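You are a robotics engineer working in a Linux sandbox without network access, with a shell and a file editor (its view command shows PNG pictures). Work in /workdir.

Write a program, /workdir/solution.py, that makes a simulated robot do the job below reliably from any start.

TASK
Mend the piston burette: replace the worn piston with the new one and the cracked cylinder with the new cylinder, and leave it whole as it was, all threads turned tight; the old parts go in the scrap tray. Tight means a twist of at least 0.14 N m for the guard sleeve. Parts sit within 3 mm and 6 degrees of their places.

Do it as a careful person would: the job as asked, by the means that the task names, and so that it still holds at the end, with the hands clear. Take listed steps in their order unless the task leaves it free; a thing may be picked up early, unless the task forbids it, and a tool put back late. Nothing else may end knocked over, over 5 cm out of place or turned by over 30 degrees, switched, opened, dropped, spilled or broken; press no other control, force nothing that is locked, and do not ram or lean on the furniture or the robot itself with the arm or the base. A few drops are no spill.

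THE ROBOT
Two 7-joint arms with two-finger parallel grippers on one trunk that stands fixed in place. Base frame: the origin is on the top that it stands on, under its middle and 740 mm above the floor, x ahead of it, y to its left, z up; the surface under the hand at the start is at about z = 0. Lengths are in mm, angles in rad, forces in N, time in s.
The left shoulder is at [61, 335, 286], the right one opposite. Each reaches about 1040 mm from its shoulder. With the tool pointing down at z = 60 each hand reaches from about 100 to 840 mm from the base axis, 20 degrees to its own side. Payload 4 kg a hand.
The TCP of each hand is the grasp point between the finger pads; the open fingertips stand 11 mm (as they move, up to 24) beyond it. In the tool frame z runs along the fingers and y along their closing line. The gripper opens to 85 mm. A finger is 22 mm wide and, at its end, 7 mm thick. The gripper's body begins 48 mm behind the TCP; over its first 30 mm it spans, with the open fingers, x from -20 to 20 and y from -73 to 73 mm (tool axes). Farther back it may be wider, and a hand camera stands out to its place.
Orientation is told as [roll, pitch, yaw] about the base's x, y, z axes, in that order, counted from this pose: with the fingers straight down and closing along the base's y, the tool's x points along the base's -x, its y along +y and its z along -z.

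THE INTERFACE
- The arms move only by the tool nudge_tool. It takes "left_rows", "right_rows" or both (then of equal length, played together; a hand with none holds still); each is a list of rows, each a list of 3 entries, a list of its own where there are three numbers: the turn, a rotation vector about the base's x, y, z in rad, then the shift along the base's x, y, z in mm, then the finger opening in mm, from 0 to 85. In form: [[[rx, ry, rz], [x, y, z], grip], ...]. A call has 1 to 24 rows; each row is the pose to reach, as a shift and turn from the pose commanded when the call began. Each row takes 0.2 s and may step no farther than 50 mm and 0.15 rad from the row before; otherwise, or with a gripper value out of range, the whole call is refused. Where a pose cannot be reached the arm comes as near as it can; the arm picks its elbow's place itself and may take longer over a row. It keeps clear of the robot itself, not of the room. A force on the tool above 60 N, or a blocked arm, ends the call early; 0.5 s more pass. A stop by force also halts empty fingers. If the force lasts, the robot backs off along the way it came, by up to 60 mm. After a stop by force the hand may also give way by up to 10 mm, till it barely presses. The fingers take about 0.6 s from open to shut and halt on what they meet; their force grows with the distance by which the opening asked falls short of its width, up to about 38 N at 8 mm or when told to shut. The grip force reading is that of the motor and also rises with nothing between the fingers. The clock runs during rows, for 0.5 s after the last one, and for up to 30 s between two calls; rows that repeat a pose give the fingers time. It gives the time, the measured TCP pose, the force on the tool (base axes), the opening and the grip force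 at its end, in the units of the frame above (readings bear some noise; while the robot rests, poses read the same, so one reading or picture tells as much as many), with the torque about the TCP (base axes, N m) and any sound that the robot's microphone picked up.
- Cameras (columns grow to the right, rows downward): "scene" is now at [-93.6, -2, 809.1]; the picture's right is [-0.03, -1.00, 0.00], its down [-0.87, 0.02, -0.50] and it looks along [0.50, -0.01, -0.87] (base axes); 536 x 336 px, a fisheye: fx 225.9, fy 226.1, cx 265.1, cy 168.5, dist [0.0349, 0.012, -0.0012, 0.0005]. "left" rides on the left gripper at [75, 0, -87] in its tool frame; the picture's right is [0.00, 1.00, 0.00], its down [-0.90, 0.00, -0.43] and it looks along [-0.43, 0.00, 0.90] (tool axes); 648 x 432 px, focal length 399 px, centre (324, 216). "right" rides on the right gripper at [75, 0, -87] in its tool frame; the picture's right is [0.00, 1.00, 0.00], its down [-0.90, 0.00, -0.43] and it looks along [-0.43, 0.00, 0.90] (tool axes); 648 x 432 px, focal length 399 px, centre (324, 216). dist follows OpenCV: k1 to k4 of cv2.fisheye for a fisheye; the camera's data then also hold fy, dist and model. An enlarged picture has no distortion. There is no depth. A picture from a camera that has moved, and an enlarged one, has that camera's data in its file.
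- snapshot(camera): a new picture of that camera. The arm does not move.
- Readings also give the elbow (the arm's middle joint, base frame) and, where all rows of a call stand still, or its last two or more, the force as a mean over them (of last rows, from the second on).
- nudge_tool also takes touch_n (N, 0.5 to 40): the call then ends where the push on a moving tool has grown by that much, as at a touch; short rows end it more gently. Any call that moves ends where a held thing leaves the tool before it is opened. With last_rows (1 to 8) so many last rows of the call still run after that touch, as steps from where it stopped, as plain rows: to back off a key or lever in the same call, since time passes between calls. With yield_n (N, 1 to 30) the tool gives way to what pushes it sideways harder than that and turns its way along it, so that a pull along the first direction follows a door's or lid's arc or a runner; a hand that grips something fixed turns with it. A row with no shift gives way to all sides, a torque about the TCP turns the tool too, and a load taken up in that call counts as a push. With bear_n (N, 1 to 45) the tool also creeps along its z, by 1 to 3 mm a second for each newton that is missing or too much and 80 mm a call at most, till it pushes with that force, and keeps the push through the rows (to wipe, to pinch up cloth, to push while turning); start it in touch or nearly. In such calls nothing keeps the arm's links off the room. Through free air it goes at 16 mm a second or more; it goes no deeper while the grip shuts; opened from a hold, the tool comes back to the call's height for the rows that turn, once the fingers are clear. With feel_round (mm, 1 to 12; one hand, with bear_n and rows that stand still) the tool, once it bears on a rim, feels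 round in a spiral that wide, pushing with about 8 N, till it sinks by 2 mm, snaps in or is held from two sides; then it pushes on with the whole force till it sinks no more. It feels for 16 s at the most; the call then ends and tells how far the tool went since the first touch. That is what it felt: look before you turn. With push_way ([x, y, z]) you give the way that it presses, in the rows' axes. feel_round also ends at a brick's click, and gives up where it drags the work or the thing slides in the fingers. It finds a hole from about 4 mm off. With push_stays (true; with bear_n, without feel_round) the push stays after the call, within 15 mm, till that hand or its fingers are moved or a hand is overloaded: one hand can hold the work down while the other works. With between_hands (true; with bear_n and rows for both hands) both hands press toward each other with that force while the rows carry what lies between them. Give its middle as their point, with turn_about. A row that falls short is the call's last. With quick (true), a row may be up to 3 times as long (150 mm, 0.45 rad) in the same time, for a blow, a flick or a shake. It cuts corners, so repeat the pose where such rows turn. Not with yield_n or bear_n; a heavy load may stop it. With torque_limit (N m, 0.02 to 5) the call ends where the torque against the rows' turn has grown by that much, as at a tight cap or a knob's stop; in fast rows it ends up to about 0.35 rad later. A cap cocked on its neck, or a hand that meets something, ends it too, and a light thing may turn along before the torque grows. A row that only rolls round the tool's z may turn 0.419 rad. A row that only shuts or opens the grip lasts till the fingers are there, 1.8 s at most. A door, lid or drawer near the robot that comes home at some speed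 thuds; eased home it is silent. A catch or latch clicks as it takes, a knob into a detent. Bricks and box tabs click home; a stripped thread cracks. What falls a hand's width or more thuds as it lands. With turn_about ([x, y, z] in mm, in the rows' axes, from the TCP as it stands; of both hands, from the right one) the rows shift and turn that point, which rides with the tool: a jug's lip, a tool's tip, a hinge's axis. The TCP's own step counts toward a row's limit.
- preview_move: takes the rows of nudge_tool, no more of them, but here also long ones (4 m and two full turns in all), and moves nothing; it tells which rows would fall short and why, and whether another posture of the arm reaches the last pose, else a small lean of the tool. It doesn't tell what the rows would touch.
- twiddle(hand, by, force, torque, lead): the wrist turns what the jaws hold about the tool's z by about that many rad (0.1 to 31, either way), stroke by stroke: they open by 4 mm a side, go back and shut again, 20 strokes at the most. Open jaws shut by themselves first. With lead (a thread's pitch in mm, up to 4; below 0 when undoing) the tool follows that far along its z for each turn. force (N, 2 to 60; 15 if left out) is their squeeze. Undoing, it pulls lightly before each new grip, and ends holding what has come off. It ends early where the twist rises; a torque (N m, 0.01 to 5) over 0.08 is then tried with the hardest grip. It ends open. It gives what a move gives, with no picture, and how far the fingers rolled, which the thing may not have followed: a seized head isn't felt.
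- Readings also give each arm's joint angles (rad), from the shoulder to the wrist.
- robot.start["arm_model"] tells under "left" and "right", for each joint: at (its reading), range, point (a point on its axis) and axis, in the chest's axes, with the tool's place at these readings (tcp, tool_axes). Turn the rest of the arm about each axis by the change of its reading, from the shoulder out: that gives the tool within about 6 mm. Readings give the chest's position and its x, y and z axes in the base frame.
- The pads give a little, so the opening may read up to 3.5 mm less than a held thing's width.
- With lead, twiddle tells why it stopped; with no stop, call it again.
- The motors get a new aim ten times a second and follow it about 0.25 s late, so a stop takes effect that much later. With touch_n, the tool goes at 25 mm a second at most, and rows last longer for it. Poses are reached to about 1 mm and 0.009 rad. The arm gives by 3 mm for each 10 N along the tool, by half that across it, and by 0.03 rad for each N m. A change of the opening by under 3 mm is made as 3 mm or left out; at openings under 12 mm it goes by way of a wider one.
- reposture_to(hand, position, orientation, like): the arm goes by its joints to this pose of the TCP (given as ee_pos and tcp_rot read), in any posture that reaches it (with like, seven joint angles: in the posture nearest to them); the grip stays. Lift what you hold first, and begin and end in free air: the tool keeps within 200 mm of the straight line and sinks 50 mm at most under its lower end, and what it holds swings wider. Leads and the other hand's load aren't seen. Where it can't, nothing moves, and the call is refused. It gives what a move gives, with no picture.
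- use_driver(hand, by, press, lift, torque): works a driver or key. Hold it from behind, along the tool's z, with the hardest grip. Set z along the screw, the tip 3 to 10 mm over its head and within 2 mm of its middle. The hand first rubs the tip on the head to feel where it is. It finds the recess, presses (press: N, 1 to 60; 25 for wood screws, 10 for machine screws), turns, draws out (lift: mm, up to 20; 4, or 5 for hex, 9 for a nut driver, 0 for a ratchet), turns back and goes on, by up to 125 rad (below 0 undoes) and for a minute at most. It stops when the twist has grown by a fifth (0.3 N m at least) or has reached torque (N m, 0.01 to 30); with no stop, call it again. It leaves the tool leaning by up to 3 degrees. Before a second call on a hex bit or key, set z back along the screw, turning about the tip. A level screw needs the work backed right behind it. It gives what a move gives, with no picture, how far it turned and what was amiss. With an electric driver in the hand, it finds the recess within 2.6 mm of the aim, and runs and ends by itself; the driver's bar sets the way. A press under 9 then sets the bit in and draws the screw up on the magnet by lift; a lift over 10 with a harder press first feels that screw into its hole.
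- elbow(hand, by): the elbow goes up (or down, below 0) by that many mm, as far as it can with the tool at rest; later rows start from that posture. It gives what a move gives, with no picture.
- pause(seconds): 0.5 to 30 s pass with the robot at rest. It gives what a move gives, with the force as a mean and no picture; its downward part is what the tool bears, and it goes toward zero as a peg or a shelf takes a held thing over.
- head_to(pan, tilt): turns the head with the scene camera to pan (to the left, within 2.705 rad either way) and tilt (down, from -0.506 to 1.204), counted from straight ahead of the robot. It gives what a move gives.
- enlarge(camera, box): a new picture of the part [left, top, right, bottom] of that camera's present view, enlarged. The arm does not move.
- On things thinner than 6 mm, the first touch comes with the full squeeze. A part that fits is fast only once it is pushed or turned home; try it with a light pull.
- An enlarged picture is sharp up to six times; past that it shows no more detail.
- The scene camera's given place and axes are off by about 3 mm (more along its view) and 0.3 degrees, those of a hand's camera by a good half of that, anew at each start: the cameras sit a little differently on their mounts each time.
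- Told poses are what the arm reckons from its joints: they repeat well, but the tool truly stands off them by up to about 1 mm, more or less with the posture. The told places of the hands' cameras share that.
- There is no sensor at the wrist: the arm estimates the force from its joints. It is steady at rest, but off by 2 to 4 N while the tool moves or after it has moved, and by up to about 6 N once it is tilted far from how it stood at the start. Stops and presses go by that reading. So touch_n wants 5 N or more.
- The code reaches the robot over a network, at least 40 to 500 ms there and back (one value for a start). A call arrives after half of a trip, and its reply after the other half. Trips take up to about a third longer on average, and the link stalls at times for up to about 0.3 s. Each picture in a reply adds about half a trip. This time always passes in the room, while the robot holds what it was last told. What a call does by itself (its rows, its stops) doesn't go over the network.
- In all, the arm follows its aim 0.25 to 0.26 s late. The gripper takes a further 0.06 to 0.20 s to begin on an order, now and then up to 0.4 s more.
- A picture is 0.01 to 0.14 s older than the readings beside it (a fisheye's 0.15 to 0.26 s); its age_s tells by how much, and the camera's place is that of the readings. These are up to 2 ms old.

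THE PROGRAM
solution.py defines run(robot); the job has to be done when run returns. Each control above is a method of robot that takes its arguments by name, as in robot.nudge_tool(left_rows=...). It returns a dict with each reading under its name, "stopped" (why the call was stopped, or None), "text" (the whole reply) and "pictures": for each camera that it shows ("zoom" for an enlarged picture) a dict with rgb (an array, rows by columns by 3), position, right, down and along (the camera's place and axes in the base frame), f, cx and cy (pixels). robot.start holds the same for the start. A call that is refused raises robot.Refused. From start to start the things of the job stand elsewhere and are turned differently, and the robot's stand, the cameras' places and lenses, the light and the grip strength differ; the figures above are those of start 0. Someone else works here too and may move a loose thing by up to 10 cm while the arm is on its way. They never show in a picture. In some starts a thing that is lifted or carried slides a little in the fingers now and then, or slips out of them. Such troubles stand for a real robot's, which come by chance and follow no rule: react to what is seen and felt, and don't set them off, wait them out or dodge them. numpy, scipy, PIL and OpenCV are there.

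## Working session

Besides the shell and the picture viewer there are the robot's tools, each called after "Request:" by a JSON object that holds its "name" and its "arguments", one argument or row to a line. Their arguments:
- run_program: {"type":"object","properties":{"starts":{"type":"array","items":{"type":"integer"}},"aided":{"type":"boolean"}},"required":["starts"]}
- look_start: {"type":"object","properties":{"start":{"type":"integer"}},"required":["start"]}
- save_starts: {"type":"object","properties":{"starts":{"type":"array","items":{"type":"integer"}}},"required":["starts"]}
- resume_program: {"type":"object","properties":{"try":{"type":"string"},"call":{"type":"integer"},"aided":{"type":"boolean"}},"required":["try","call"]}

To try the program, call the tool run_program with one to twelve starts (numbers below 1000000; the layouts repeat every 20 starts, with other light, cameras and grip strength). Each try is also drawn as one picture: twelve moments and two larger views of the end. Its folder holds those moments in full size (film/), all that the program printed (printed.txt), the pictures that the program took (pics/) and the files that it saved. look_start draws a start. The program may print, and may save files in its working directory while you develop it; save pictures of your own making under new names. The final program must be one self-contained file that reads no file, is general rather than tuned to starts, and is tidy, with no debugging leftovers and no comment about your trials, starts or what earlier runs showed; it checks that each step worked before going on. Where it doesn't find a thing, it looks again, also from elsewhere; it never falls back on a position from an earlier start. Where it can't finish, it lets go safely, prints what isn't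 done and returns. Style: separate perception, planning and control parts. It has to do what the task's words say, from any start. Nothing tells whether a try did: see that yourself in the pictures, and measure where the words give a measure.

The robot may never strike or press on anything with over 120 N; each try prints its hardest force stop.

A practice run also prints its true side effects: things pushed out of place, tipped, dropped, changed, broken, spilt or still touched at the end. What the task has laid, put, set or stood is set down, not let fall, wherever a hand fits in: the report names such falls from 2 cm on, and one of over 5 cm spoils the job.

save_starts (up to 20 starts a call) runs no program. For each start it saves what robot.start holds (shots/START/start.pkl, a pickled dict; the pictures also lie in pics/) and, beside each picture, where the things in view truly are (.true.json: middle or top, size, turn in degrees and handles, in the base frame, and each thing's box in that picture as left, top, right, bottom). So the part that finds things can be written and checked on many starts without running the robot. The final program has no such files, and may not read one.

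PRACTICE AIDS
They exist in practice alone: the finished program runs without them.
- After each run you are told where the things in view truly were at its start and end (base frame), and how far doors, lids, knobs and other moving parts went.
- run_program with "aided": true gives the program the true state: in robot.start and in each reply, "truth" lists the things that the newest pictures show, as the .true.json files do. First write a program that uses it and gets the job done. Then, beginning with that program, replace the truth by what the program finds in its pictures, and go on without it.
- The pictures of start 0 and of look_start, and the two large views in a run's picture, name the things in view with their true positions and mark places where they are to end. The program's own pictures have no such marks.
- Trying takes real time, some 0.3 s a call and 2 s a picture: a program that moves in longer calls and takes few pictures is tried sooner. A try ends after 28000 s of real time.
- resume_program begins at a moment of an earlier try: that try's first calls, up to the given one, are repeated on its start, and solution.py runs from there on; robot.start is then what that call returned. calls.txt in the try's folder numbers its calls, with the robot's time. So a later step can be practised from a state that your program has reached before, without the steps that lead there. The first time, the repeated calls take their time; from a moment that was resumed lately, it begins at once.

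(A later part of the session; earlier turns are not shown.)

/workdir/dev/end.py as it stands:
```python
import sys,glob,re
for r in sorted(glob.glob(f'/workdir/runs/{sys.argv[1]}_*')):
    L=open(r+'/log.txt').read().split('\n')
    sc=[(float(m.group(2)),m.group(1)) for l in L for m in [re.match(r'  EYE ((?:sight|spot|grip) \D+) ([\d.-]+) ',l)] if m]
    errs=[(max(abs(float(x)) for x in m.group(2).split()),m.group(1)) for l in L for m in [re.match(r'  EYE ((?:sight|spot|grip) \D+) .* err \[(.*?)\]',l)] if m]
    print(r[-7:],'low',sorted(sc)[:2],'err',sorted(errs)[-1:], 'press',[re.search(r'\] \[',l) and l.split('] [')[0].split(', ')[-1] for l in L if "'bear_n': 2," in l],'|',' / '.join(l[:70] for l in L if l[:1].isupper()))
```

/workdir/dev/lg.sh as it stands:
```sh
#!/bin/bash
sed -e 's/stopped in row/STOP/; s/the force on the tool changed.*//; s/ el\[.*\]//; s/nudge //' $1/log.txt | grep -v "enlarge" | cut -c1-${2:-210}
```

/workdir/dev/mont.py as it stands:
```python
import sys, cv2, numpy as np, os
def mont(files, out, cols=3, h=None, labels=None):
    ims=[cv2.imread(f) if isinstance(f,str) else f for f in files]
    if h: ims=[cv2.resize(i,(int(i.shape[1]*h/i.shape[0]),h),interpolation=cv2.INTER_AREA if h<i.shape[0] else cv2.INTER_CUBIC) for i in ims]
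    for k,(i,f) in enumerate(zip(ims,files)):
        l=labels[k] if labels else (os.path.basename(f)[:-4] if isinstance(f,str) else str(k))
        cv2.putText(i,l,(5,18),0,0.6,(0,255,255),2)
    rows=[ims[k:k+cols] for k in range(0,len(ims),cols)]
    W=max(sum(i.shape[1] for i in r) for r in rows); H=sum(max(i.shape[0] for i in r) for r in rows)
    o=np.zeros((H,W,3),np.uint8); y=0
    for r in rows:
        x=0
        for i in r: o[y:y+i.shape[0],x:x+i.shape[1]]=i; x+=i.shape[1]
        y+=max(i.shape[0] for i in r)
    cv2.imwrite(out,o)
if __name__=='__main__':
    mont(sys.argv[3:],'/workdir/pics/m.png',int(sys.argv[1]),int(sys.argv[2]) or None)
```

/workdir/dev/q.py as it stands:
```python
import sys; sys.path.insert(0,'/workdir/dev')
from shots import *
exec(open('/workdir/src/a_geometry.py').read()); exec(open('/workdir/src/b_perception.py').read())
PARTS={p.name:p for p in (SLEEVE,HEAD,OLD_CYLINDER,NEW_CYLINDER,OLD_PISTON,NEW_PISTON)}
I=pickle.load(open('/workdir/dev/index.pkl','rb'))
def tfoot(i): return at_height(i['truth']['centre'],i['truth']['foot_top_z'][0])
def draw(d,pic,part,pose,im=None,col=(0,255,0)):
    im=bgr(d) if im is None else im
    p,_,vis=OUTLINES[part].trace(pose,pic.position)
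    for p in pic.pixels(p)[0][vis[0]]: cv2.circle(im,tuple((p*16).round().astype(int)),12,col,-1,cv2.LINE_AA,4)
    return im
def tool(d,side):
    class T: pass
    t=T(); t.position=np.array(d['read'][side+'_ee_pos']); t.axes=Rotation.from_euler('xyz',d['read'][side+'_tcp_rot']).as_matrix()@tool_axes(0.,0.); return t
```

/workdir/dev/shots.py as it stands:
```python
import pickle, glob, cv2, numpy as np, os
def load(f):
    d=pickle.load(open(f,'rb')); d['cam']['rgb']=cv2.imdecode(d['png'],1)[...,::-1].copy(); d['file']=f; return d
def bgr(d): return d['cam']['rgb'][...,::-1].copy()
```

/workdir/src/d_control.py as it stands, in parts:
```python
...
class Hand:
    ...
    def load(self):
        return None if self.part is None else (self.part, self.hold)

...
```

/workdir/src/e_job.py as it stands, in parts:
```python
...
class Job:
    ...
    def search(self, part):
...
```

Request:
{"name": "run_program", "arguments": {
  "starts": [41,43,44,50,53,55,57,59],
  "aided": true
}}

```text
start 41: the program ran to its end; ended at 418 s after 240 calls; force stops 0; side effects: pb piston is still touched; picture: runs/030_start41/film.png
truly, at the start (base frame, mm): new cylinder middle [282.0, 216.0, 35.0], turned -93.0 degrees; valve head middle [308.0, 0.0, 125.0], turned -90.0 degrees; guard sleeve middle [308.0, 0.0, 92.0], turned -90.0 degrees; scrap top [318.0, -250.0, 4.0], turned -90.0 degrees; scrap tray middle [318.0, -250.0, 14.0], turned -90.0 degrees; burette leaflet middle [570.0, 54.0, 133.0], turned -87.0 degrees
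truly, at the end (base frame, mm): new piston middle [552.0, 331.0, 591.0], turned -83.0 degrees; new cylinder middle [282.0, 216.0, 35.0], turned -93.0 degrees; valve head middle [408.0, -100.0, 18.0], turned -89.0 degrees; guard sleeve middle [169.0, -119.0, 45.0], turned 125.0 degrees; cracked cylinder middle [317.0, -226.0, 39.0], turned -100.0 degrees; scrap top [318.0, -250.0, 4.0], turned -90.0 degrees
Trying again: there is no way to put the new piston on the bench.
Trying again: there is no way to put the new piston on the bench.
Trying again: there is no way to put the new piston on the bench.
Trying again: there is no way to put the new piston on the bench.
Trying again: there is no way to put the new piston on the bench.
Stopped: the new piston could not be brought to rest on the burette. Not done: fit the new piston; fit the new cylinder; put the valve head back; scre
While withdrawing: there is no way to put the new piston on the bench.
While withdrawing: there is no way to put the new piston on the bench. cpu 27

start 43: the program ran to its end; ended at 699 s after 367 calls; force stops 0; side effects: none; picture: runs/030_start43/film.png
truly, at the start (base frame, mm): new cylinder middle [17.0, 160.0, 35.0], turned -56.0 degrees; guard sleeve middle [208.0, 100.0, 92.0], turned -90.0 degrees; scrap top [218.0, -150.0, 4.0], turned -90.0 degrees; burette leaflet middle [424.0, -15.0, 133.0], turned -96.0 degrees; scrap tray middle [218.0, -150.0, 14.0], turned -90.0 degrees
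truly, at the end (base frame, mm): valve head middle [208.0, 100.0, 125.0], turned 27.0 degrees; guard sleeve middle [208.0, 100.0, 92.0], turned 150.0 degrees; cracked cylinder middle [233.0, -113.0, 39.0], turned -90.0 degrees; scrap top [218.0, -150.0, 4.0], turned -90.0 degrees
Trying again: the valve head is not where it was.
The burette is mended. cpu 51

start 44: the program ran to its end; ended at 689 s after 357 calls; force stops 0; side effects: none; picture: runs/030_start44/film.png
truly, at the start (base frame, mm): new cylinder middle [567.0, 61.0, 35.0], turned -18.0 degrees; valve head middle [550.0, -42.0, 125.0], turned 0.0 degrees; guard sleeve middle [550.0, -42.0, 92.0], turned 0.0 degrees; scrap top [800.0, -32.0, 4.0], turned 0.0 degrees; burette leaflet middle [470.0, 262.0, 133.0], turned 2.0 degrees
truly, at the end (base frame, mm): new cylinder middle [550.0, -42.0, 80.0], turned -57.0 degrees; valve head middle [550.0, -42.0, 125.0], turned -1.0 degrees; guard sleeve middle [550.0, -42.0, 92.0], turned -132.0 degrees; worn piston middle [831.0, -13.0, 17.0], turned -39.0 degrees; cracked cylinder middle [759.0, -48.0, 39.0], turned 109.0 degrees; scrap top [800.0, -32.0, 4.0], turned 0.0 degrees
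Trying again: the guard sleeve has left the fingers.
Trying again: the guard sleeve is not where it was.
Trying again: the guard sleeve is not where it was.
The burette is mended. cpu 52

start 50: the program ran to its end; ended at 632 s after 352 calls; force stops 0; side effects: none; picture: runs/030_start50/film.png
truly, at the start (base frame, mm): new cylinder middle [29.0, 247.0, 35.0], turned -148.0 degrees; guard sleeve middle [158.0, 150.0, 92.0], turned -90.0 degrees; scrap top [168.0, -100.0, 4.0], turned -90.0 degrees; burette leaflet middle [447.0, 125.0, 133.0], turned -76.0 degrees; scrap tray middle [168.0, -100.0, 14.0], turned -90.0 degrees
truly, at the end (base frame, mm): valve head middle [158.0, 151.0, 125.0], turned -70.0 degrees; guard sleeve middle [158.0, 150.0, 92.0], turned 145.0 degrees; cracked cylinder middle [166.0, -73.0, 39.0], turned -90.0 degrees; scrap top [168.0, -100.0, 4.0], turned -90.0 degrees
The burette is mended. cpu 29

start 53: the program ran to its end; ended at 755 s after 417 calls; force stops 0; side effects: none; picture: runs/030_start53/film.png
truly, at the start (base frame, mm): new cylinder middle [246.0, 268.0, 35.0], turned 155.0 degrees; guard sleeve middle [158.0, 200.0, 92.0], turned -90.0 degrees; scrap top [168.0, -50.0, 4.0], turned -90.0 degrees; burette leaflet middle [448.0, 133.0, 133.0], turned -71.0 degrees; scrap tray middle [168.0, -50.0, 14.0], turned -90.0 degrees
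truly, at the end (base frame, mm): valve head middle [158.0, 200.0, 125.0], turned -89.0 degrees; guard sleeve middle [158.0, 200.0, 92.0], turned -89.0 degrees; cracked cylinder middle [167.0, -25.0, 39.0], turned -100.0 degrees; scrap top [168.0, -50.0, 4.0], turned -90.0 degrees
The burette is mended. cpu 35

start 55: the program ran to its end; ended at 646 s after 293 calls; force stops 0; side effects: none; picture: runs/030_start55/film.png
truly, at the start (base frame, mm): new piston middle [367.0, 246.0, 13.0], turned -126.0 degrees; new cylinder middle [240.0, 11.0, 35.0], turned 85.0 degrees; valve head middle [308.0, 0.0, 125.0], turned -90.0 degrees; guard sleeve middle [308.0, 0.0, 92.0], turned -90.0 degrees; scrap top [318.0, -250.0, 4.0], turned -90.0 degrees; burette leaflet middle [590.0, -18.0, 133.0], turned -82.0 degrees; scrap tray middle [318.0, -250.0, 14.0], turned -90.0 degrees
truly, at the end (base frame, mm): new piston middle [308.0, 0.0, 74.0], turned -157.0 degrees; valve head middle [308.0, 1.0, 125.0], turned -91.0 degrees; guard sleeve middle [308.0, 0.0, 92.0], turned 150.0 degrees; cracked cylinder middle [334.0, -219.0, 39.0], turned -130.0 degrees; scrap top [318.0, -250.0, 4.0], turned -90.0 degrees
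The burette is mended. cpu 21

start 57: the program ran to its end; ended at 639 s after 307 calls; force stops 0; side effects: none; picture: runs/030_start57/film.png
truly, at the start (base frame, mm): new cylinder middle [245.0, 404.0, 35.0], turned -52.0 degrees; guard sleeve middle [208.0, 150.0, 92.0], turned -90.0 degrees; scrap top [218.0, -100.0, 4.0], turned -90.0 degrees; burette leaflet middle [466.0, 272.0, 133.0], turned -74.0 degrees; scrap tray middle [218.0, -100.0, 14.0], turned -90.0 degrees
truly, at the end (base frame, mm): valve head middle [208.0, 150.0, 125.0], turned -100.0 degrees; guard sleeve middle [208.0, 150.0, 92.0], turned 150.0 degrees; cracked cylinder middle [216.0, -73.0, 39.0], turned -100.0 degrees; scrap top [218.0, -100.0, 4.0], turned -90.0 degrees
The burette is mended. cpu 22

start 59: the program ran to its end; ended at 553 s after 300 calls; force stops 0; side effects: none; picture: runs/030_start59/film.png
truly, at the start (base frame, mm): new piston middle [426.0, 66.0, 13.0], turned 9.0 degrees; new cylinder middle [553.0, 56.0, 35.0], turned 43.0 degrees; valve head middle [550.0, -42.0, 125.0], turned 0.0 degrees; guard sleeve middle [550.0, -42.0, 92.0], turned 0.0 degrees; scrap top [800.0, -32.0, 4.0], turned 0.0 degrees; burette leaflet middle [673.0, 231.0, 133.0], turned 2.0 degrees
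truly, at the end (base frame, mm): new piston middle [550.0, -42.0, 74.0], turned 0.0 degrees; new cylinder middle [550.0, -42.0, 80.0], turned -7.0 degrees; valve head middle [550.0, -42.0, 125.0], turned -1.0 degrees; guard sleeve middle [550.0, -42.0, 92.0], turned -118.0 degrees; worn piston middle [834.0, -31.0, 17.0], turned -91.0 degrees; cracked cylinder middle [759.0, -49.0, 39.0], turned 110.0 degrees; scrap top [799.0, -32.0, 4.0], turned 0.0 degrees
The burette is mended. cpu 22
```

```bash
cd /workdir; python3 dev/end.py 030 | cut -c1-330; for s in 53 57 44; do echo == $s; dev/lg.sh runs/030_start$s 150 | grep torque_limit | sed -e "s/{'torque_limit': 0.8}//" | awk '{print $1,$2,$6,$9,$13,$NF}' | tr '\n' ';' ; echo; done
```

```text
start41 low [(0.27, 'spot new piston'), (0.6, 'spot new cylinder')] err [(6.4, 'grip new piston')] press [] | Trying again: the left hand was stopped on its way. / Trying again: there is no way to put the new piston on the bench. / Trying again: there is no way to put the new piston on the bench. / Trying again: there is no way 
start43 low [(-0.0, 'sight valve head'), (0.13, 'spot new cylinder')] err [(5.3, 'grip new cylinder')] press ['112.2', '139.6'] | Trying again: the valve head is not where it was. / The burette is mended.
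start44 low [(0.0, 'sight guard sleeve'), (0.0, 'sight guard sleeve')] err [(5.0, 'sight guard sleeve')] press ['111.2', '139.7'] | Trying again: the guard sleeve has left the fingers. / Trying again: the guard sleeve is not where it was. / Trying again: the guard sleeve is not where it was. / The burette is mended.
start50 low [(0.16, 'spot new cylinder'), (0.25, 'spot new cylinder')] err [(2.5, 'grip cracked cylinder')] press ['112.5', '139.9', '139.8', '139.9', '139.5'] | The burette is mended.
start53 low [(0.07, 'spot new piston'), (0.14, 'spot new piston')] err [(4.6, 'grip new piston')] press ['117.7', '140.1', '139.7'] | The burette is mended.
start55 low [(0.13, 'spot new piston'), (0.46, 'sight new cylinder')] err [(2.9, 'grip cracked cylinder')] press ['115.6', '140.1', '140.1', '140.0', '139.7'] | The burette is mended.
start57 low [(0.48, 'spot new cylinder'), (0.6, 'grip new cylinder')] err [(2.5, 'grip valve head')] press ['117.5', '138.1'] | The burette is mended.
start59 low [(0.61, 'sight valve head'), (0.61, 'sight valve head')] err [(3.7, 'grip new cylinder')] press ['118.1', '141.3', '139.7'] | The burette is mended.
== 53
#353 r17 133.4] 2.125] Mz0.07 -2.089;#359 r17 132.4] 2.122] Mz0.01 -2.093;#365 r17 131.6] 2.126] Mz0.01 -2.094;#371 r17 130.7] 2.129] Mz0.01 -2.082;#377 r17 130.5] 2.124] Mz0.02 -2.089;#383 r17 129.6] 2.124] Mz0.04 -2.094;#389 r17 128.7] 2.128] Mz0.01 -2.084;#395 r12 128.4] 2.791] Mz0.08 -1.515;#403 r1 128.2] -1.801] Mz0.12 -0.084;#404 r1 128.2] -1.852] Mz0.2 -0.126;#405 r1 128.2] -1.902] Mz0.2 -0.168;#406 r1 128.2] -1.948] Mz0.34 -0.208;#407 r1 128.2] -2.0] Mz0.31 -0.251;#408 r1 128.1] -2.045] Mz0.24 -0.291;#409 r1 128.1] -2.089] Mz0.37 -0.328;#410 r1 128.1] -2.133] Mz0.67 -0.365;
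== 57
#263 r17 133.6] -1.869] Mz0.07 -0.307;#264 r17 132.9] 2.016] Mz0.07 -2.323;#271 r17 132.0] -1.869] Mz-0.01 -0.304;#272 r17 131.5] 2.014] Mz0.03 -2.318;#279 r17 131.2] -1.873] Mz-0.02 -0.311;#280 r17 130.6] 2.009] Mz0.11 -2.325;#287 r15 129.5] -1.613] Mz0.03 -0.108;#288 r14 129.0] 2.67] Mz0.13 -1.766;#294 r1 128.1] 0.485] Mz0.25 1.695;#295 r1 128.1] 0.44] Mz0.25 1.655;#296 r1 128.1] 0.386] Mz0.22 1.606;#297 r1 128.1] 0.342] Mz0.27 1.569;#298 r1 128.1] 0.288] Mz0.22 1.524;#299 r1 128.0] 0.237] Mz0.19 1.471;#300 r1 128.0] 0.206] Mz0.72 1.443;
== 44
#311 r17 133.3] -2.62] Mz-0.15 -0.066;#312 r17 132.5] 1.264] Mz-0.19 -2.136;#322 r17 131.7] -2.62] Mz-0.14 -0.068;#323 r17 130.8] 1.267] Mz-0.08 -2.131;#330 r17 130.1] -2.613] Mz-0.04 -0.058;#331 r17 129.3] 1.268] Mz-0.1 -2.128;#338 r15 128.7] -2.356] Mz-0.05 0.164;#339 r14 128.0] 1.932] Mz-0.15 -1.552;#345 r1 128.3] -0.252] Mz-0.02 1.983;#346 r1 128.2] -0.3] Mz-0.02 1.941;#347 r1 128.2] -0.349] Mz0.03 1.897;#348 r1 128.2] -0.401] Mz0.15 1.852;#349 r1 128.2] -0.448] Mz0.15 1.81;#350 r1 128.2] -0.499] Mz0.15 1.766;#351 r1 128.1] -0.532] Mz0.59 1.737;
```

```bash
cd /workdir; dev/lg.sh runs/030_start41 200 | grep -A22 "EYE sight new piston" | head -50
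```

```text
  EYE sight new piston 0.79 [181.2 198.4  13. ] [0. 0. 1.] err [ 0.2 -1.6  0. ] tilt 0
  #156 l1  t312.8 [182.7, 193.9, 66.5] [-0.002, -0.522, 1.915] F[0.4, -0.1, 2.3] Mz0.08 w35.9 g0.0 j7 -0.077
  #157 l6 {'touch_n': 15} t315.2 [183.2, 194.1, 29.1] [0.0, -0.523, 1.923] F[1.3, -0.9, 2.6] Mz0.07 w35.9 g0.0 j7 -0.117
  #158 l2  t316.6 [183.2, 194.0, 29.2] [0.0, -0.523, 1.923] F[1.1, -1.0, 2.7] Mz0.07 w20.0 g33.9 j7 -0.117
  #159 l3  t317.9 [183.1, 193.7, 67.2] [0.0, -0.523, 1.923] F[-0.4, 0.0, 0.3] Mz-0.12 w20.0 g33.3 j7 -0.079
  EYE grip new piston 0.64 [180.7 200.6  49.9] [ 0. -0.  1.] err [-0.3  0.6 -1.1] tilt 0 moved [-1.7 -0.2  2.2] [ 0. -0. -0.]
  #162 l15  t322.5 [390.9, 132.7, 68.0] [0.005, -0.517, 1.913] F[-0.6, -0.2, 2.0] Mz-0.06 w20.0 g34.0 j7 0.257
  EYE grip new piston 0.62 [388.5 139.6  50.5] [0.   0.01 1.  ] err [ 0.5  0.6 -1.5] tilt 1 moved [-0.  -0.1  0.2] [-0. -0.  0.]
  #164 l5 {'touch_n': 15} t325.2 [390.6, 132.3, 38.3] [0.005, -0.517, 1.913] F[-0.4, -0.5, 2.2] Mz-0.11 w20.0 g33.9 j7 0.237
  #165 l13 {'touch_n': 8} t328.4 [390.5, 132.1, 29.7] [0.005, -0.52, 1.915] F[-0.2, -0.3, 1.8] Mz0.01 w20.0 g34.3 j7 0.23 STOP 13 (left hand): 
  #166 l2  t329.7 [390.6, 132.1, 29.7] [0.003, -0.52, 1.915] F[-0.2, -0.2, 1.5] Mz0.0 w35.9 g0.1 j7 0.229
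  #167 l3  t331.0 [390.8, 132.9, 68.1] [-0.005, -0.517, 1.92] F[0.6, 0.1, 0.7] Mz-0.05 w35.9 g0.0 j7 0.246
  EYE sight new piston 0.81 [388.7 137.6  13. ] [0. 0. 1.] err [ 0.7 -0.4  0. ] tilt 0
  #170 l9  t334.2 [388.6, 137.7, 68.3] [0.0, 0.0, 2.445] F[-0.2, -0.2, 0.7] Mz-0.15 w35.9 g0.1 j7 0.03
  EYE sight new piston 0.88 [389.1 137.8  13. ] [0. 0. 1.] err [ 1.1 -0.2  0. ] tilt 0
  #172 l1  t335.6 [389.4, 138.7, 67.8] [0.0, -0.002, 2.443] F[-0.2, -0.3, 0.9] Mz-0.06 w35.9 g0.1 j7 0.033
  #173 l6 {'touch_n': 15} t338.0 [388.9, 137.6, 29.6] [0.0, -0.002, 2.443] F[-0.1, -0.2, 1.8] Mz0.07 w35.9 g0.1 j7 0.014
  #174 l2  t339.9 [389.0, 137.6, 29.6] [0.0, -0.002, 2.443] F[-0.1, -0.2, 1.9] Mz0.07 w19.6 g33.2 j7 0.012
  #175 l3  t341.2 [389.6, 137.9, 68.1] [0.0, -0.002, 2.443] F[-0.3, 1.3, -0.5] Mz-0.12 w19.6 g34.0 j7 0.033
  EYE grip new piston 0.77 [385.3 141.8  49.7] [ 0.42 -0.35  0.84] err [-3.7  3.8 -1.3] tilt 0 moved [-12.9  -0.2  -0.3] [0.55 0.   0.16]
  #178 l20  t346.9 [303.4, -2.7, 130.2] [0.007, 0.583, -2.615] F[-1.4, 0.2, 1.3] Mz-0.05 w19.6 g33.7 j7 -1.801
  EYE grip new piston 0.7 [307.8   0.1 121.5] [-0.01 -0.    1.  ] err [-3.2 -1.9  4.5] tilt 34 moved [ 5.4 -0.3 -8.2] [-0.01 -0.   -0.  ]
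  #180 l5 {'touch_n': 15} t349.6 [304.0, -2.8, 104.5] [0.002, 0.574, -2.614] F[-2.0, 1.3, 12.3] Mz-0.12 w19.6 g33.7 j7 -1.803
  #181 l10 {'touch_n': 7} t351.2 [305.0, -2.2, 104.0] [0.002, 0.574, -2.611] F[-0.4, 0.5, 1.4] Mz-0.25 w19.6 g33.8 j7 -1.803 STOP 5 (left hand): 
  #182 l1  t352.1 [303.9, -2.3, 110.1] [0.002, 0.572, -2.611] F[-0.7, -0.1, -0.9] Mz-0.24 w19.6 g33.1 j7 -1.801
  EYE grip new piston 0.76 [308.3   0.8  99. ] [-0.  0.  1.] err [-2.7 -1.2  3. ] tilt 33 moved [-1.1 -0.5  2.1] [-0. -0. -0.]
  #184 l2 {'touch_n': 15} t353.9 [302.9, -3.3, 104.6] [-0.004, 0.567, -2.623] F[-2.0, 0.1, 4.5] Mz-0.2 w19.6 g34.4 j7 -1.792
  #185 l1 {'touch_n': 15} t354.8 [303.0, -3.3, 104.6] [-0.005, 0.565, -2.623] F[-3.4, 0.3, 7.1] Mz-0.19 w19.6 g34.4 j7 -1.792
  #186 l1 {'touch_n': 15} t355.6 [303.0, -3.4, 104.6] [0.0, 0.572, -2.621] F[-4.0, 0.4, 7.0] Mz-0.26 w19.6 g33.9 j7 -1.799
  #187 l1 {'touch_n': 15} t356.5 [303.0, -3.4, 104.6] [0.0, 0.572, -2.62] F[-3.9, 0.4, 7.0] Mz-0.26 w19.6 g33.9 j7 -1.799
  #188 l10 {'touch_n': 7} t357.9 [303.0, -3.4, 104.6] [0.0, 0.572, -2.62] F[-1.6, 0.1, 1.1] Mz-0.27 w19.6 g33.8 j7 -1.799 STOP 4 (left hand): 
  #189 l1  t358.8 [303.6, -3.2, 110.3] [0.0, 0.572, -2.621] F[-0.2, -0.2, 0.0] Mz-0.21 w19.6 g33.4 j7 -1.796
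  EYE grip new piston 0.76 [308.   -0.4  93. ] [-0. -0.  1.] err [-3.  -1.4 -4. ] tilt 33 moved [-3.5 -0.3  5.2] [ 0. -0.  0.]
  #191 l1 {'touch_n': 15} t360.4 [306.1, -2.7, 109.4] [0.0, 0.572, -2.62] F[-1.8, -0.4, 0.7] Mz-0.23 w19.6 g34.1 j7 -1.792
  #192 l1 {'touch_n': 15} t361.3 [305.8, -2.8, 109.5] [0.0, 0.572, -2.62] F[-1.6, -0.6, 0.6] Mz-0.21 w19.6 g33.7 j7 -1.794
  #193 l1 {'touch_n': 15} t362.2 [305.8, -2.7, 109.4] [0.0, 0.572, -2.62] F[-1.6, -0.6, 0.7] Mz-0.22 w19.6 g33.5 j7 -1.794
  #194 l1 {'touch_n': 15} t363.0 [304.7, -2.9, 109.4] [0.002, 0.573, -2.611] F[-0.7, -0.6, 0.4] Mz-0.14 w19.6 g33.6 j7 -1.799
```

```bash
cd /workdir; for s in 41 43 50 53 55; do echo == $s; grep -E "EYE (glimpse|spot|calib)" runs/030_start$s/log.txt | cut -c7-125; done; echo == 44; grep -E "EYE (glimpse|spot|calib|.* guard)|^[A-Z]" runs/030_start44/log.txt | cut -c3-170
```

```text
== 41
calibrate left delta [-0.1 -0.7  1.6] shift [-10.4   1.3   0. ] axis [308.4  -0.3  47. ] [308.0, 0.0, 92.0] res [[0.2, 
glimpse new piston 0.6 [297.6 -72.4  13. ] [0. 0. 1.]
spot new piston 0.27 NONE truth None
glimpse new piston -0.0 [438.3 145.9  13. ] [0. 0. 1.]
glimpse new piston 0.38 [-57.1 -81.2  13. ] [0. 0. 1.] err [-238.1 -281.2    0. ] tilt 0
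glimpse new piston 0.12 [ 193.1 -415.8   13. ] [0. 0. 1.]
glimpse new piston 1.07 [179.5 201.4  13. ] [0. 0. 1.] err [-1.5  1.4  0. ] tilt 0
spot new piston 0.89 [181.2 198.4  13. ] [0. 0. 1.] err [ 0.2 -1.6  0. ] tilt 0
glimpse new cylinder 0.29 [296.4 -72.9  35. ] [0. 0. 1.] err [  14.4 -288.9    0. ] tilt 0
glimpse new cylinder 0.26 [479.  -13.3  35. ] [0. 0. 1.] err [ 197.  -229.3    0. ] tilt 0
glimpse new cylinder 0.36 [-56.2  59.5  35. ] [0. 0. 1.] err [-338.2 -156.5    0. ] tilt 0
glimpse new cylinder 0.12 [ 279.7 -147.8   35. ] [0. 0. 1.] err [  -2.3 -363.8    0. ] tilt 0
glimpse new cylinder 0.68 [279.1 216.9  35. ] [0. 0. 1.] err [-2.9  0.9  0. ] tilt 0
spot new cylinder 0.6 [283.3 215.   35. ] [0. 0. 1.] err [ 1.3 -1.   0. ] tilt 0
== 43
calibrate right delta [ 2.2 -0.3 -1.3] shift [3.7 0.6 0. ] axis [208.  100.4  47. ] [208.0, 100.0, 92.0] res [[0.2, -0.
glimpse new piston 0.63 [199.3  28.1  13. ] [0. 0. 1.] err [   8.3 -262.9    0. ] tilt 0
spot new piston 0.19 NONE truth None
glimpse new piston 0.29 [-46.5 -48.8  13. ] [0. 0. 1.]
glimpse new piston 0.26 [ 116.  -101.4   13. ] [0. 0. 1.]
glimpse new piston 1.04 [190.9 291.4  13. ] [0. 0. 1.] err [-0.1  0.4  0. ] tilt 0
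spot new piston 0.86 [190.6 291.4  13. ] [0. 0. 1.] err [-0.4  0.4  0. ] tilt 0
glimpse new cylinder 0.43 [202.1  27.6  35. ] [0. 0. 1.] err [ 185.1 -132.4    0. ] tilt 0
spot new cylinder 0.21 NONE truth [17.0, 160.0, 35.0]
glimpse new cylinder 0.37 [-118.2   24.2   35. ] [0. 0. 1.] err [-135.2 -135.8    0. ] tilt 0
glimpse new cylinder 0.17 [200.3 -53.4  35. ] [0. 0. 1.] err [ 183.3 -213.4    0. ] tilt 0
glimpse new cylinder 0.39 [174.8 275.5  35. ] [0. 0. 1.] err [157.8 115.5   0. ] tilt 0
glimpse new cylinder 0.13 [364.9 220.8  35. ] [0. 0. 1.] err [347.9  60.8   0. ] tilt 0
glimpse new cylinder 0.27 [-44.  -48.6  35. ] [0. 0. 1.] err [ -61.  -208.6    0. ] tilt 0
glimpse new cylinder 0.19 [ -0.5 359.3  35. ] [0. 0. 1.] err [-17.5 199.3   0. ] tilt 0
glimpse new cylinder 0.11 [ 521.2 -288.8   35. ] [0. 0. 1.] err [ 504.2 -448.8    0. ] tilt 0
glimpse new cylinder 0.1 [473.1 235.1  35. ] [0. 0. 1.] err [456.1  75.1   0. ] tilt 0
glimpse new cylinder 0.13 [  91.5 -598.1   35. ] [0. 0. 1.] err [  74.5 -758.1    0. ] tilt 0
glimpse new cylinder 0.17 [124.3 755.   35. ] [0. 0. 1.] err [107.3 595.    0. ] tilt 0
glimpse new cylinder 0.24 [730.8  57.9  35. ] [0. 0. 1.] err [ 713.8 -102.1    0. ] tilt 0
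spot new cylinder 0.22 NONE truth [17.0, 160.0, 35.0]
spot new cylinder 0.13 NONE truth [17.0, 160.0, 35.0]
spot new cylinder 0.19 NONE truth [17.0, 160.0, 35.0]
spot new cylinder 0.6 [ 17.  160.5  35. ] [0. 0. 1.] err [0.  0.5 0. ] tilt 0
spot valve head 0.49 [ 6.5 84.8 18. ] [0. 0. 1.] err [-0.5 -0.2  0. ] tilt 0
== 50
calibrate right delta [2.3 2.  0. ] shift [-2.5 -6.   0. ] axis [158.3 150.   47. ] [158.0, 150.0, 92.0] res [[-0.0, 0.
glimpse new piston 0.94 [235.6 233.9  13. ] [0. 0. 1.] err [ 1.6 -0.1  0. ] tilt 0
spot new piston 0.93 [233.3 234.5  13. ] [0. 0. 1.] err [-0.7  0.5  0. ] tilt 0
glimpse new cylinder 0.33 [136.6  74.3  35. ] [0. 0. 1.] err [ 107.6 -172.7    0. ] tilt 0
glimpse new cylinder 0.18 [191.4  -9.2  35. ] [0. 0. 1.] err [ 162.4 -256.2    0. ] tilt 0
glimpse new cylinder 0.17 [107.2 294.1  35. ] [0. 0. 1.] err [78.2 47.1  0. ] tilt 0
glimpse new cylinder 0.05 [292.  132.2  35. ] [0. 0. 1.] err [ 263.  -114.8    0. ] tilt 0
glimpse new cylinder 0.13 [ 421.7 -115.6   35. ] [0. 0. 1.] err [ 392.7 -362.6    0. ] tilt 0
glimpse new cylinder 0.14 [388.7 357.7  35. ] [0. 0. 1.] err [359.7 110.7   0. ] tilt 0
glimpse new cylinder 0.14 [ 214.9 -438.7   35. ] [0. 0. 1.] err [ 185.9 -685.7    0. ] tilt 0
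glimpse new cylinder 0.22 [103.7 623.9  35. ] [0. 0. 1.] err [ 74.7 376.9   0. ] tilt 0
glimpse new cylinder 0.12 [755.4 259.9  35. ] [0. 0. 1.] err [726.4  12.9   0. ] tilt 0
glimpse new cylinder 0.07 [ 570.6 -499.2   35. ] [0. 0. 1.] err [ 541.6 -746.2    0. ] tilt 0
glimpse new cylinder 0.12 [302.7 778.6  35. ] [0. 0. 1.] err [273.7 531.6   0. ] tilt 0
glimpse new cylinder 0.07 [ 571.1 -111.2   35. ] [0. 0. 1.] err [ 542.1 -358.2    0. ] tilt 0
spot new cylinder 0.25 NONE truth [29.0, 247.0, 35.0]
spot new cylinder 0.16 NONE truth [29.0, 247.0, 35.0]
spot new cylinder 0.65 [ 29.8 247.   35. ] [0. 0. 1.] err [0.8 0.  0. ] tilt 0
== 53
calibrate right delta [-0.2  0.3  1.7] shift [-4.   1.2  0. ] axis [158.7 200.4  47. ] [158.0, 200.0, 92.0] res [[-0.0,
glimpse new piston 0.48 [156.8 120.4  13. ] [0. 0. 1.] err [ 152.8 -282.6    0. ] tilt 0
spot new piston 0.24 NONE truth [4.0, 403.0, 13.0]
glimpse new piston 0.16 [91.4 68.2 13. ] [0. 0. 1.] err [  87.4 -334.8    0. ] tilt 0
glimpse new piston 0.29 [ 88.7 564.8  13. ] [0. 0. 1.] err [ 84.7 161.8   0. ] tilt 0
glimpse new piston 0.0 [356.4 343.7  13. ] [0. 0. 1.] err [352.4 -59.3   0. ] tilt 0
glimpse new piston 0.0 [ 522.3 -101.    13. ] [0. 0. 1.] err [ 518.3 -504.     0. ] tilt 0
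glimpse new piston 0.07 [344.  381.7  13. ] [0. 0. 1.] err [340.  -21.3   0. ] tilt 0
glimpse new piston 0.18 [ 148.5 -391.5   13. ] [0. 0. 1.] err [ 144.5 -794.5    0. ] tilt 0
glimpse new piston 0.25 [118.5 866.1  13. ] [0. 0. 1.] err [114.5 463.1   0. ] tilt 0
glimpse new piston 0.0 [799.  234.1  13. ] [0. 0. 1.] err [ 795.  -168.9    0. ] tilt 0
glimpse new piston 0.07 [ 312.  -231.4   13. ] [0. 0. 1.] err [ 308.  -634.4    0. ] tilt 0
glimpse new piston 0.14 [299.7 821.8  13. ] [0. 0. 1.] err [295.7 418.8   0. ] tilt 0
glimpse new piston 0.13 [860.9 -64.4  13. ] [0. 0. 1.] err [ 856.9 -467.4    0. ] tilt 0
spot new piston 0.07 NONE truth [4.0, 403.0, 13.0]
spot new piston 0.14 NONE truth [4.0, 403.0, 13.0]
spot new piston 0.22 NONE truth [4.0, 403.0, 13.0]
spot new piston 0.21 NONE truth [4.0, 403.0, 13.0]
spot new piston 0.22 NONE truth [4.0, 403.0, 13.0]
spot new piston 0.22 NONE truth [4.0, 403.0, 13.0]
spot new piston 0.14 NONE truth [4.0, 403.0, 13.0]
spot new piston 1.01 [  5.8 401.   13. ] [0. 0. 1.] err [ 1.8 -2.   0. ] tilt 0
glimpse new cylinder 0.48 [246.4 265.8  35. ] [0. 0. 1.] err [ 0.4 -2.2  0. ] tilt 0
spot new cylinder 0.52 [246.2 266.1  35. ] [0. 0. 1.] err [ 0.2 -1.9  0. ] tilt 0
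== 55
calibrate right delta [0.9 0.4 2.5] shift [-1.  -4.2  0. ] axis [307.3   0.6  47. ] [308.0, 0.0, 92.0] res [[-0.3, -0.1
glimpse new piston 0.57 [296.7 -70.1  13. ] [0. 0. 1.] err [ -70.3 -316.1    0. ] tilt 0
spot new piston 0.13 NONE truth [367.0, 246.0, 13.0]
glimpse new piston 0.33 [-53.5 -78.4  13. ] [0. 0. 1.] err [-420.5 -324.4    0. ] tilt 0
glimpse new piston 0.08 [ 158.  -392.6   13. ] [0. 0. 1.] err [-209.  -638.6    0. ] tilt 0
glimpse new piston 0.94 [363.9 245.   13. ] [0. 0. 1.] err [-3.1 -1.   0. ] tilt 0
spot new piston 0.9 [367.  246.6  13. ] [0. 0. 1.] err [-0.   0.6  0. ] tilt 0
glimpse new cylinder 0.59 [237.3  10.2  35. ] [0. 0. 1.] err [-2.7 -0.8  0. ] tilt 0
spot new cylinder 0.63 [239.1  12.   35. ] [0. 0. 1.] err [-0.9  1.   0. ] tilt 0
== 44
EYE calibrate right delta [ 0.8 -1.5  1.5] shift [-4.9 -6.9  0. ] axis [550.  -42.3  47. ] [550.0, -42.0, 92.0] res [[-0.3, -0.1, 0.0], [0.2, 0.1, 0.0], [-0.4, -0.0, -0
EYE glimpse new piston 0.25 [497.8   1.7  53. ] [0. 0. 1.]
EYE glimpse new piston 0.86 [241.   26.8  13. ] [0. 0. 1.] err [-2.  -1.2  0. ] tilt 0
EYE spot new piston 0.91 [243.   28.5  13. ] [0. 0. 1.] err [0.  0.5 0. ] tilt 0
EYE glimpse new cylinder 0.58 [562.1  60.5  35. ] [0. 0. 1.] err [-4.9 -0.5  0. ] tilt 0
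EYE spot new cylinder 0.73 [567.1  61.9  35. ] [0. 0. 1.] err [0.1 0.9 0. ] tilt 0
EYE sight guard sleeve 0.93 [550.  -42.4  92.2] [0. 0. 1.] err [ 0.  -0.4  0.2] tilt 0
EYE grip guard sleeve 0.88 [550.  -42.2 201.6] [-0. -0.  1.] err [-0.  -0.2 -0.4] tilt 0 moved [-0.3  0.  -0. ] [ 0. -0.  0.]
ying again: the guard sleeve has left the fingers.
EYE spot guard sleeve 0.22 NONE truth [691.0, -343.0, 25.0]
EYE glimpse guard sleeve 1.0 [ 687.5 -342.5   25.6] [-0.64  0.77  0.  ] err [-3.5  0.5  0.6] tilt 90
EYE spot guard sleeve 0.41 NONE truth [691.0, -343.0, 25.0]
EYE glimpse guard sleeve 0.19 [ 148.  -305.1   25.6] [-0.84 -0.55  0.  ] err [-543.    37.9    0.6] tilt 90
EYE glimpse guard sleeve 0.91 [ 687.7 -342.3   25.6] [-0.64  0.77  0.  ] err [-3.3  0.7  0.6] tilt 90
EYE spot guard sleeve 0.42 NONE truth [691.0, -343.0, 25.0]
EYE glimpse guard sleeve 0.36 [630.6  -9.9  25.5] [1.   0.01 0.  ] err [-60.4 333.1   0.5] tilt 90
EYE glimpse guard sleeve 0.59 [ 691.7 -347.2   25.6] [ 0.64 -0.77  0.  ] err [ 0.7 -4.2  0.6] tilt 90
EYE spot guard sleeve 0.54 [ 691.8 -343.3   25.5] [ 0.63 -0.77  0.  ] err [ 0.8 -0.3  0.5] tilt 90
EYE sight guard sleeve 0.53 [ 687.9 -338.    25.5] [ 0.63 -0.78  0.  ] err [-3.1  5.   0.5] tilt 90
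EYE grip guard sleeve 0.45 [ 692.3 -342.5   80.5] [ 0.62 -0.78  0.02] err [ 0.3  0.5 -1.5] tilt 90 moved [ 6.1 -0.2  3.9] [-0.   -0.   -0.02]
EYE grip guard sleeve 0.45 [ 590.3 -201.8   93.9] [-0.  0.  1.] err [-0.7  2.2 -0.1] tilt 179 moved [-0.3 -0.1 -0. ] [ 0. -0.  0.]
EYE sight guard sleeve 0.0 NONE truth [591.0, -205.0, 45.0]
ying again: the guard sleeve is not where it was.
EYE spot guard sleeve 0.76 [ 591.2 -204.7   44.5] [ 0.  0. -1.] err [ 0.2  0.3 -0.5] tilt 180
EYE sight guard sleeve 0.55 [ 591.4 -206.3   44.5] [ 0.  0. -1.] err [ 0.4 -1.3 -0.5] tilt 180
EYE grip guard sleeve 0.72 [ 590.8 -200.3   92. ] [ 0.   -0.05 -1.  ] err [-0.2  3.7 -3. ] tilt 180 moved [-3.6 -0.5  7. ] [ 0.03 -0.   -0.03]
EYE grip guard sleeve 0.66 [389.8  38.4  80.4] [ 0.86 -0.5  -0.1 ] err [ 1.8 -0.6 -2.6] tilt 97 moved [ 2.  -0.3 -3. ] [-0.07 -0.    0.07]
EYE sight guard sleeve 0.66 [389.3  41.2  25.5] [ 0.87 -0.5   0.  ] err [ 0.3 -0.8  0.5] tilt 90
EYE sight guard sleeve 0.83 [389.8  41.1  25.6] [ 0.87 -0.5   0.  ] err [ 0.8 -0.9  0.6] tilt 90
EYE grip guard sleeve 0.51 [388.9  42.   80.9] [ 0.87 -0.5   0.01] err [-0.1  0.  -2.1] tilt 90 moved [-1.3 -0.1  2.8] [-0.   -0.   -0.01]
EYE grip guard sleeve 0.63 [ 629.5 -224.8   94.6] [0.   0.02 1.  ] err [ 0.5 -0.8  0.6] tilt 1 moved [ 1.1 -0.  -3.6] [0.   0.   0.02]
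EYE sight guard sleeve 0.0 NONE truth [629.0, -221.0, 45.0]
ying again: the guard sleeve is not where it was.
EYE spot guard sleeve 0.82 [ 629.2 -221.4   44.5] [0. 0. 1.] err [ 0.2 -0.4 -0.5] tilt 0
EYE sight guard sleeve 0.83 [ 629.1 -221.3   44.5] [0. 0. 1.] err [ 0.1 -0.3 -0.5] tilt 0
EYE grip guard sleeve 0.79 [ 629.8 -221.5   96.1] [-0. -0.  1.] err [0.8 0.5 0.1] tilt 0 moved [ 0.5  0.1 -0.6] [ 0.  0. -0.]
EYE grip guard sleeve 0.81 [549.6 -42.8 201. ] [ 0. -0.  1.] err [-0.4  0.2  0. ] tilt 0 moved [-0.7  0.2 -0.2] [ 0. -0.  0.]
EYE grip guard sleeve 0.78 [550.2 -42.6 181.3] [-0. -0.  1.] err [0.2 0.4 0.3] tilt 0 moved [0.1 0.  0. ] [-0. -0. -0.]
EYE sight guard sleeve 0.89 [550.  -42.2  91.5] [0. 0. 1.] err [-0.  -0.2 -0.5] tilt 0
e burette is mended.
```

```bash
cd /workdir/dev; cat > v5.py <<'E'
from q import *
from mont import mont
import sys
run,part,kinds=sys.argv[1],sys.argv[2],sys.argv[3].split(','); lo,hi=int(sys.argv[4]),int(sys.argv[5])
ims=[];lab=[]
for f in sorted(glob.glob(f'/workdir/runs/{run}/shot*.pkl')):
    d=load(f); t=d['tag']
    if isinstance(t,dict) and part in t['part'] and t['kind'] in kinds and 'box' in d['kw']:
        ims.append(bgr(d)); lab.append(f[-8:-4]+' '+t['kind'])
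print(len(ims)); mont(ims[lo:hi],'/workdir/pics/m.png',int(sys.argv[6]) if len(sys.argv)>6 else 4,int(sys.argv[7]) if len(sys.argv)>7 else 260,lab[lo:hi])
E
python3 v5.py 030_start44 sleeve spot,sight,grip 3 19
```

```text
30
```

View /workdir/pics/m.png

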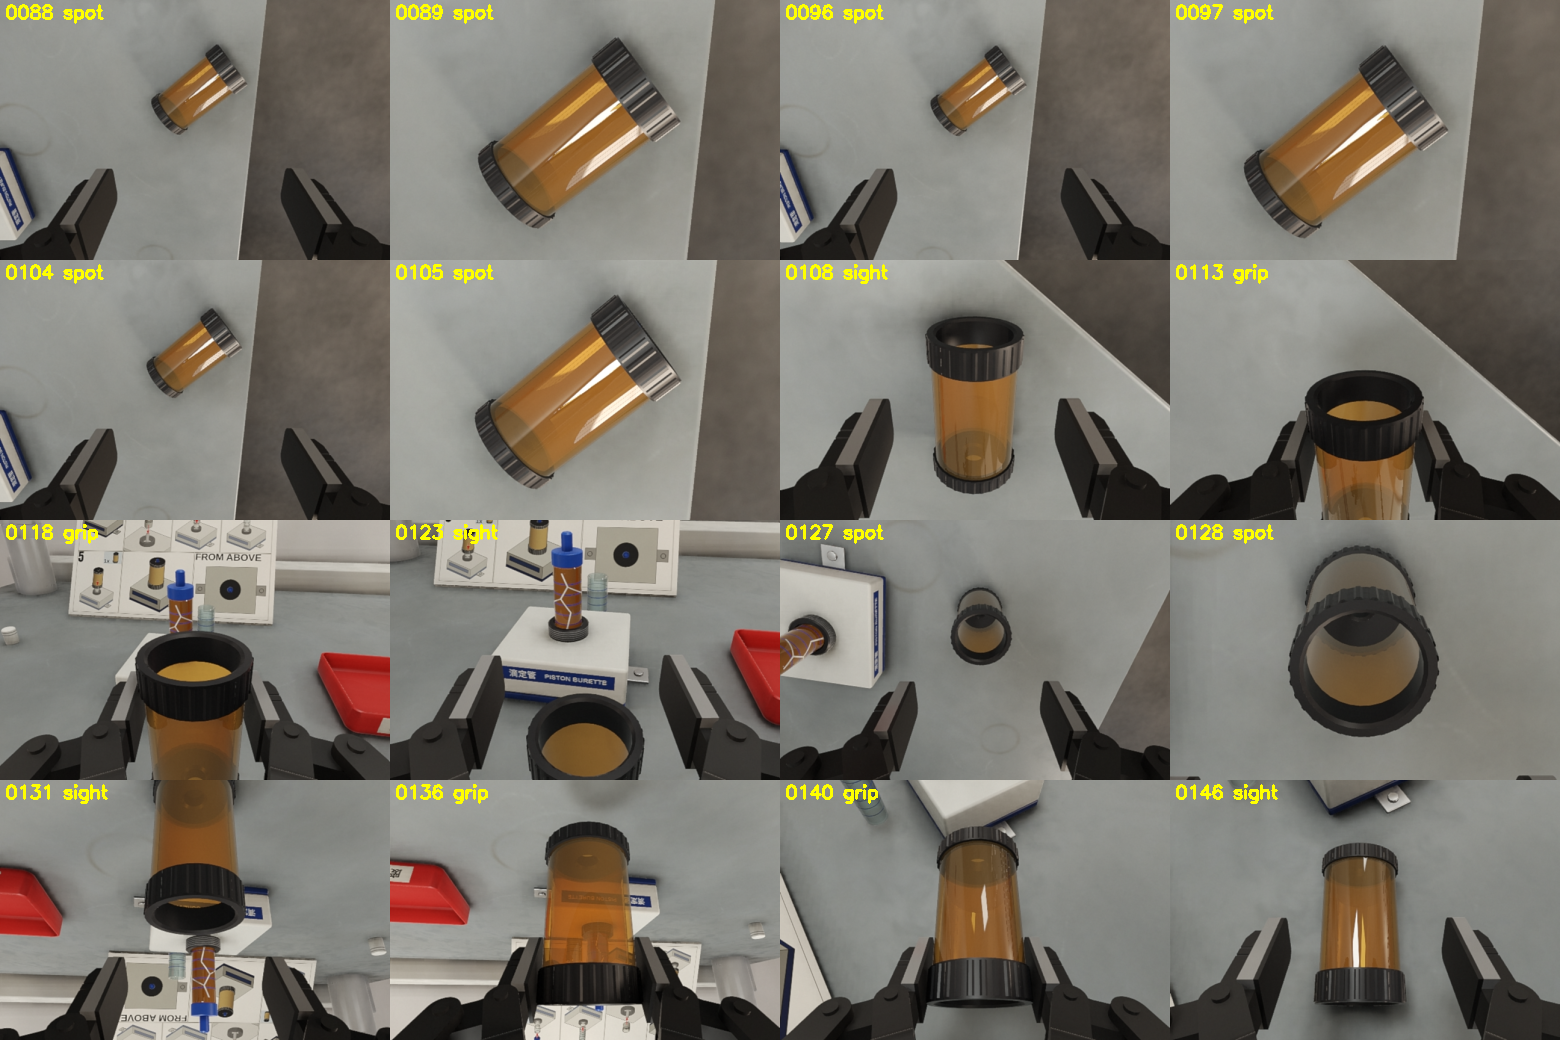

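```bash
cd /workdir; grep -H SLID runs/02[234]_*/log.txt | sed 's/runs\///; s/\/log.txt//' | head -40; grep -h "EYE grip" runs/030_*/log.txt | python3 -c "
import sys,re
for l in sys.stdin:
    m=re.search(r'grip (\D+) ([\d.]+) .*\] (\[.*?\]) err \[(.*?)\] tilt (\d+) moved (.*)',l)
    if m and (max(abs(float(x)) for x in m.group(4).split())>2.2 or 2<=int(m.group(5))<20): print(*m.groups())
" | uniq | head -40
```

```text
023_start21:   SLID new piston [ 0.8 -1.8  0.3] 0
023_start21:   SLID new piston [-1.4 -0.8 -0.6] 0
023_start21:   SLID valve head [ 0.5 -1.6 -0.2] 0
023_start26:   SLID cracked cylinder [-0.  -0.2  2.6] 1
023_start27:   SLID cracked cylinder [1.9 0.1 3.1] 1
023_start27:   SLID new cylinder [-0.9  0.2  2.6] 1
023_start28:   SLID valve head [ 0.6 -0.   2.3] 0
024_start25:   SLID worn piston [ 0.4 -0.1  0.2] 2
024_start25:   SLID worn piston [ 0.3 -0.1 -0.5] 2
024_start31:   SLID valve head [ 0.6  1.4 -0.6] 0
024_start35:   SLID cracked cylinder [0.  0.2 1.6] 0
024_start36:   SLID guard sleeve [0.9 0.4 5.4] 0
024_start37:   SLID new cylinder [0.8 1.2 4.3] 1
024_start37:   SLID new cylinder [-0.7  1.5  0. ] 0
new piston 0.77 [ 0.42 -0.35  0.84] -3.7  3.8 -1.3 0 [-12.9  -0.2  -0.3] [0.55 0.   0.16]
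new piston 0.7 [-0.01 -0.    1.  ] -3.2 -1.9  4.5 34 [ 5.4 -0.3 -8.2] [-0.01 -0.   -0.  ]
new piston 0.76 [-0.  0.  1.] -2.7 -1.2  3.  33 [-1.1 -0.5  2.1] [-0. -0. -0.]
new piston 0.76 [-0. -0.  1.] -3.  -1.4 -4.  33 [-3.5 -0.3  5.2] [ 0. -0.  0.]
new piston 0.74 [-0.  0.  1.] -2.9 -1.3  4.2 33 [ 4.2 -0.5 -6.8] [ 0. -0.  0.]
new piston 0.78 [-0. -0.  1.] -3.  -2.2 -3.4 33 [-3.8 -0.4  6.2] [-0.  0. -0.]
new piston 0.71 [0. 0. 1.] -2.7 -1.9  5.1 33 [ 4.2 -0.5 -6.7] [ 0. -0.  0.]
new piston 0.79 [-0.01 -0.01  1.  ] -1.9 -0.7  5.7 27 [ 2.8 -0.4 -1.5] [-0.01 -0.   -0.01]
new piston 0.83 [0.01 0.   1.  ] -1.6 -0.9  5.9 26 [-0.  -0.4 -0.3] [ 0. -0.  0.]
new piston 0.8 [0.01 0.   1.  ] -1.6 -0.9  6.4 26 [-0.2 -0.4  0.4] [ 0. -0.  0.]
new piston 0.78 [0.01 0.   1.  ] -1.7 -1.   6.1 26 [-0.1 -0.4  0.2] [-0. -0. -0.]
new piston 0.81 [0.01 0.   1.  ] -1.7 -1.   6.2 26 [ 0.  -0.5 -0. ] [-0. -0. -0.]
new piston 0.82 [0.01 0.   1.  ] -1.7 -1.   6.2 26 [-0.  -0.5 -0. ] [ 0. -0.  0.]
new piston 0.81 [-0.  0.  1.] -1.6 -0.9  6.2 27 [ 0.1 -0.5  0. ] [-0. -0. -0.]
new piston 0.83 [0. 0. 1.] -1.8 -0.9  6.1 27 [-0.1 -0.5 -0. ] [ 0. -0.  0.]
new piston 0.8 [-0.  0.  1.] -1.8 -0.9  6.1 27 [ 0.  -0.5  0. ] [-0. -0. -0.]
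new piston 0.8 [-0.  0.  1.] -1.7 -0.9  6.  27 [-0.  -0.5  0.1] [-0. -0. -0.]
new piston 0.8 [-0.  0.  1.] -1.8 -0.9  5.6 27 [-0.3 -0.5  0.3] [ 0. -0.  0.]
new cylinder 0.59 [-0.04  0.    1.  ] -4.6  0.2 -5.3 0 [-2.4  0.3  6.1] [-0.04  0.    0.01]
new cylinder 0.68 [0.   0.04 1.  ]  0.3  0.4 -0.7 2 [ 2.2  0.5 -5.4] [ 0.04  0.   -0.01]
guard sleeve 0.72 [ 0.   -0.05 -1.  ] -0.2  3.7 -3.  180 [-3.6 -0.5  7. ] [ 0.03 -0.   -0.03]
guard sleeve 0.66 [ 0.86 -0.5  -0.1 ]  1.8 -0.6 -2.6 97 [ 2.  -0.3 -3. ] [-0.07 -0.    0.07]
worn piston 0.76 [-0. -0.  1.] -0.1 -0.4  0.9 2 [-0.3  0.1 -0.2] [0. 0. 0.]
cracked cylinder 0.76 [ 0. -0.  1.]  0.  -0.8 -2.5 0 [-1.3 -0.2  1.5] [ 0. -0. -0.]
cracked cylinder 0.84 [0. 0. 1.]  0.3  0.1 -2.5 0 [-1.4 -0.1  1.6] [ 0.  0. -0.]
new piston 0.52 [0. 0. 1.]  1.8 -4.6 -0.9 0 [-2.  -0.7  2.3] [ 0.  0. -0.]
new piston 0.52 [-0. -0.  1.]  3.   2.7 -0.8 0 [ 0.2 -0.5 -0.1] [ 0.  0. -0.]
cracked cylinder 0.75 [0. 0. 1.] -1.1  0.6 -2.9 1 [-1.5 -0.2  1.6] [ 0. -0.  0.]
valve head 0.63 [-0. -0.  1.] -0.4 -0.8 -2.5 0 [-0.   0.1  0.2] [ 0.  0. -0.]
cracked cylinder 0.8 [-0. -0.  1.] -1.1 -1.2 -2.3 0 [-0.6 -0.2  2. ] [-0.  0.  0.]
new cylinder 0.72 [-0.   -0.02  1.  ] -0.4 -0.4 -3.7 0 [-1.  -0.1  3.8] [-0.02  0.    0.  ]
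```

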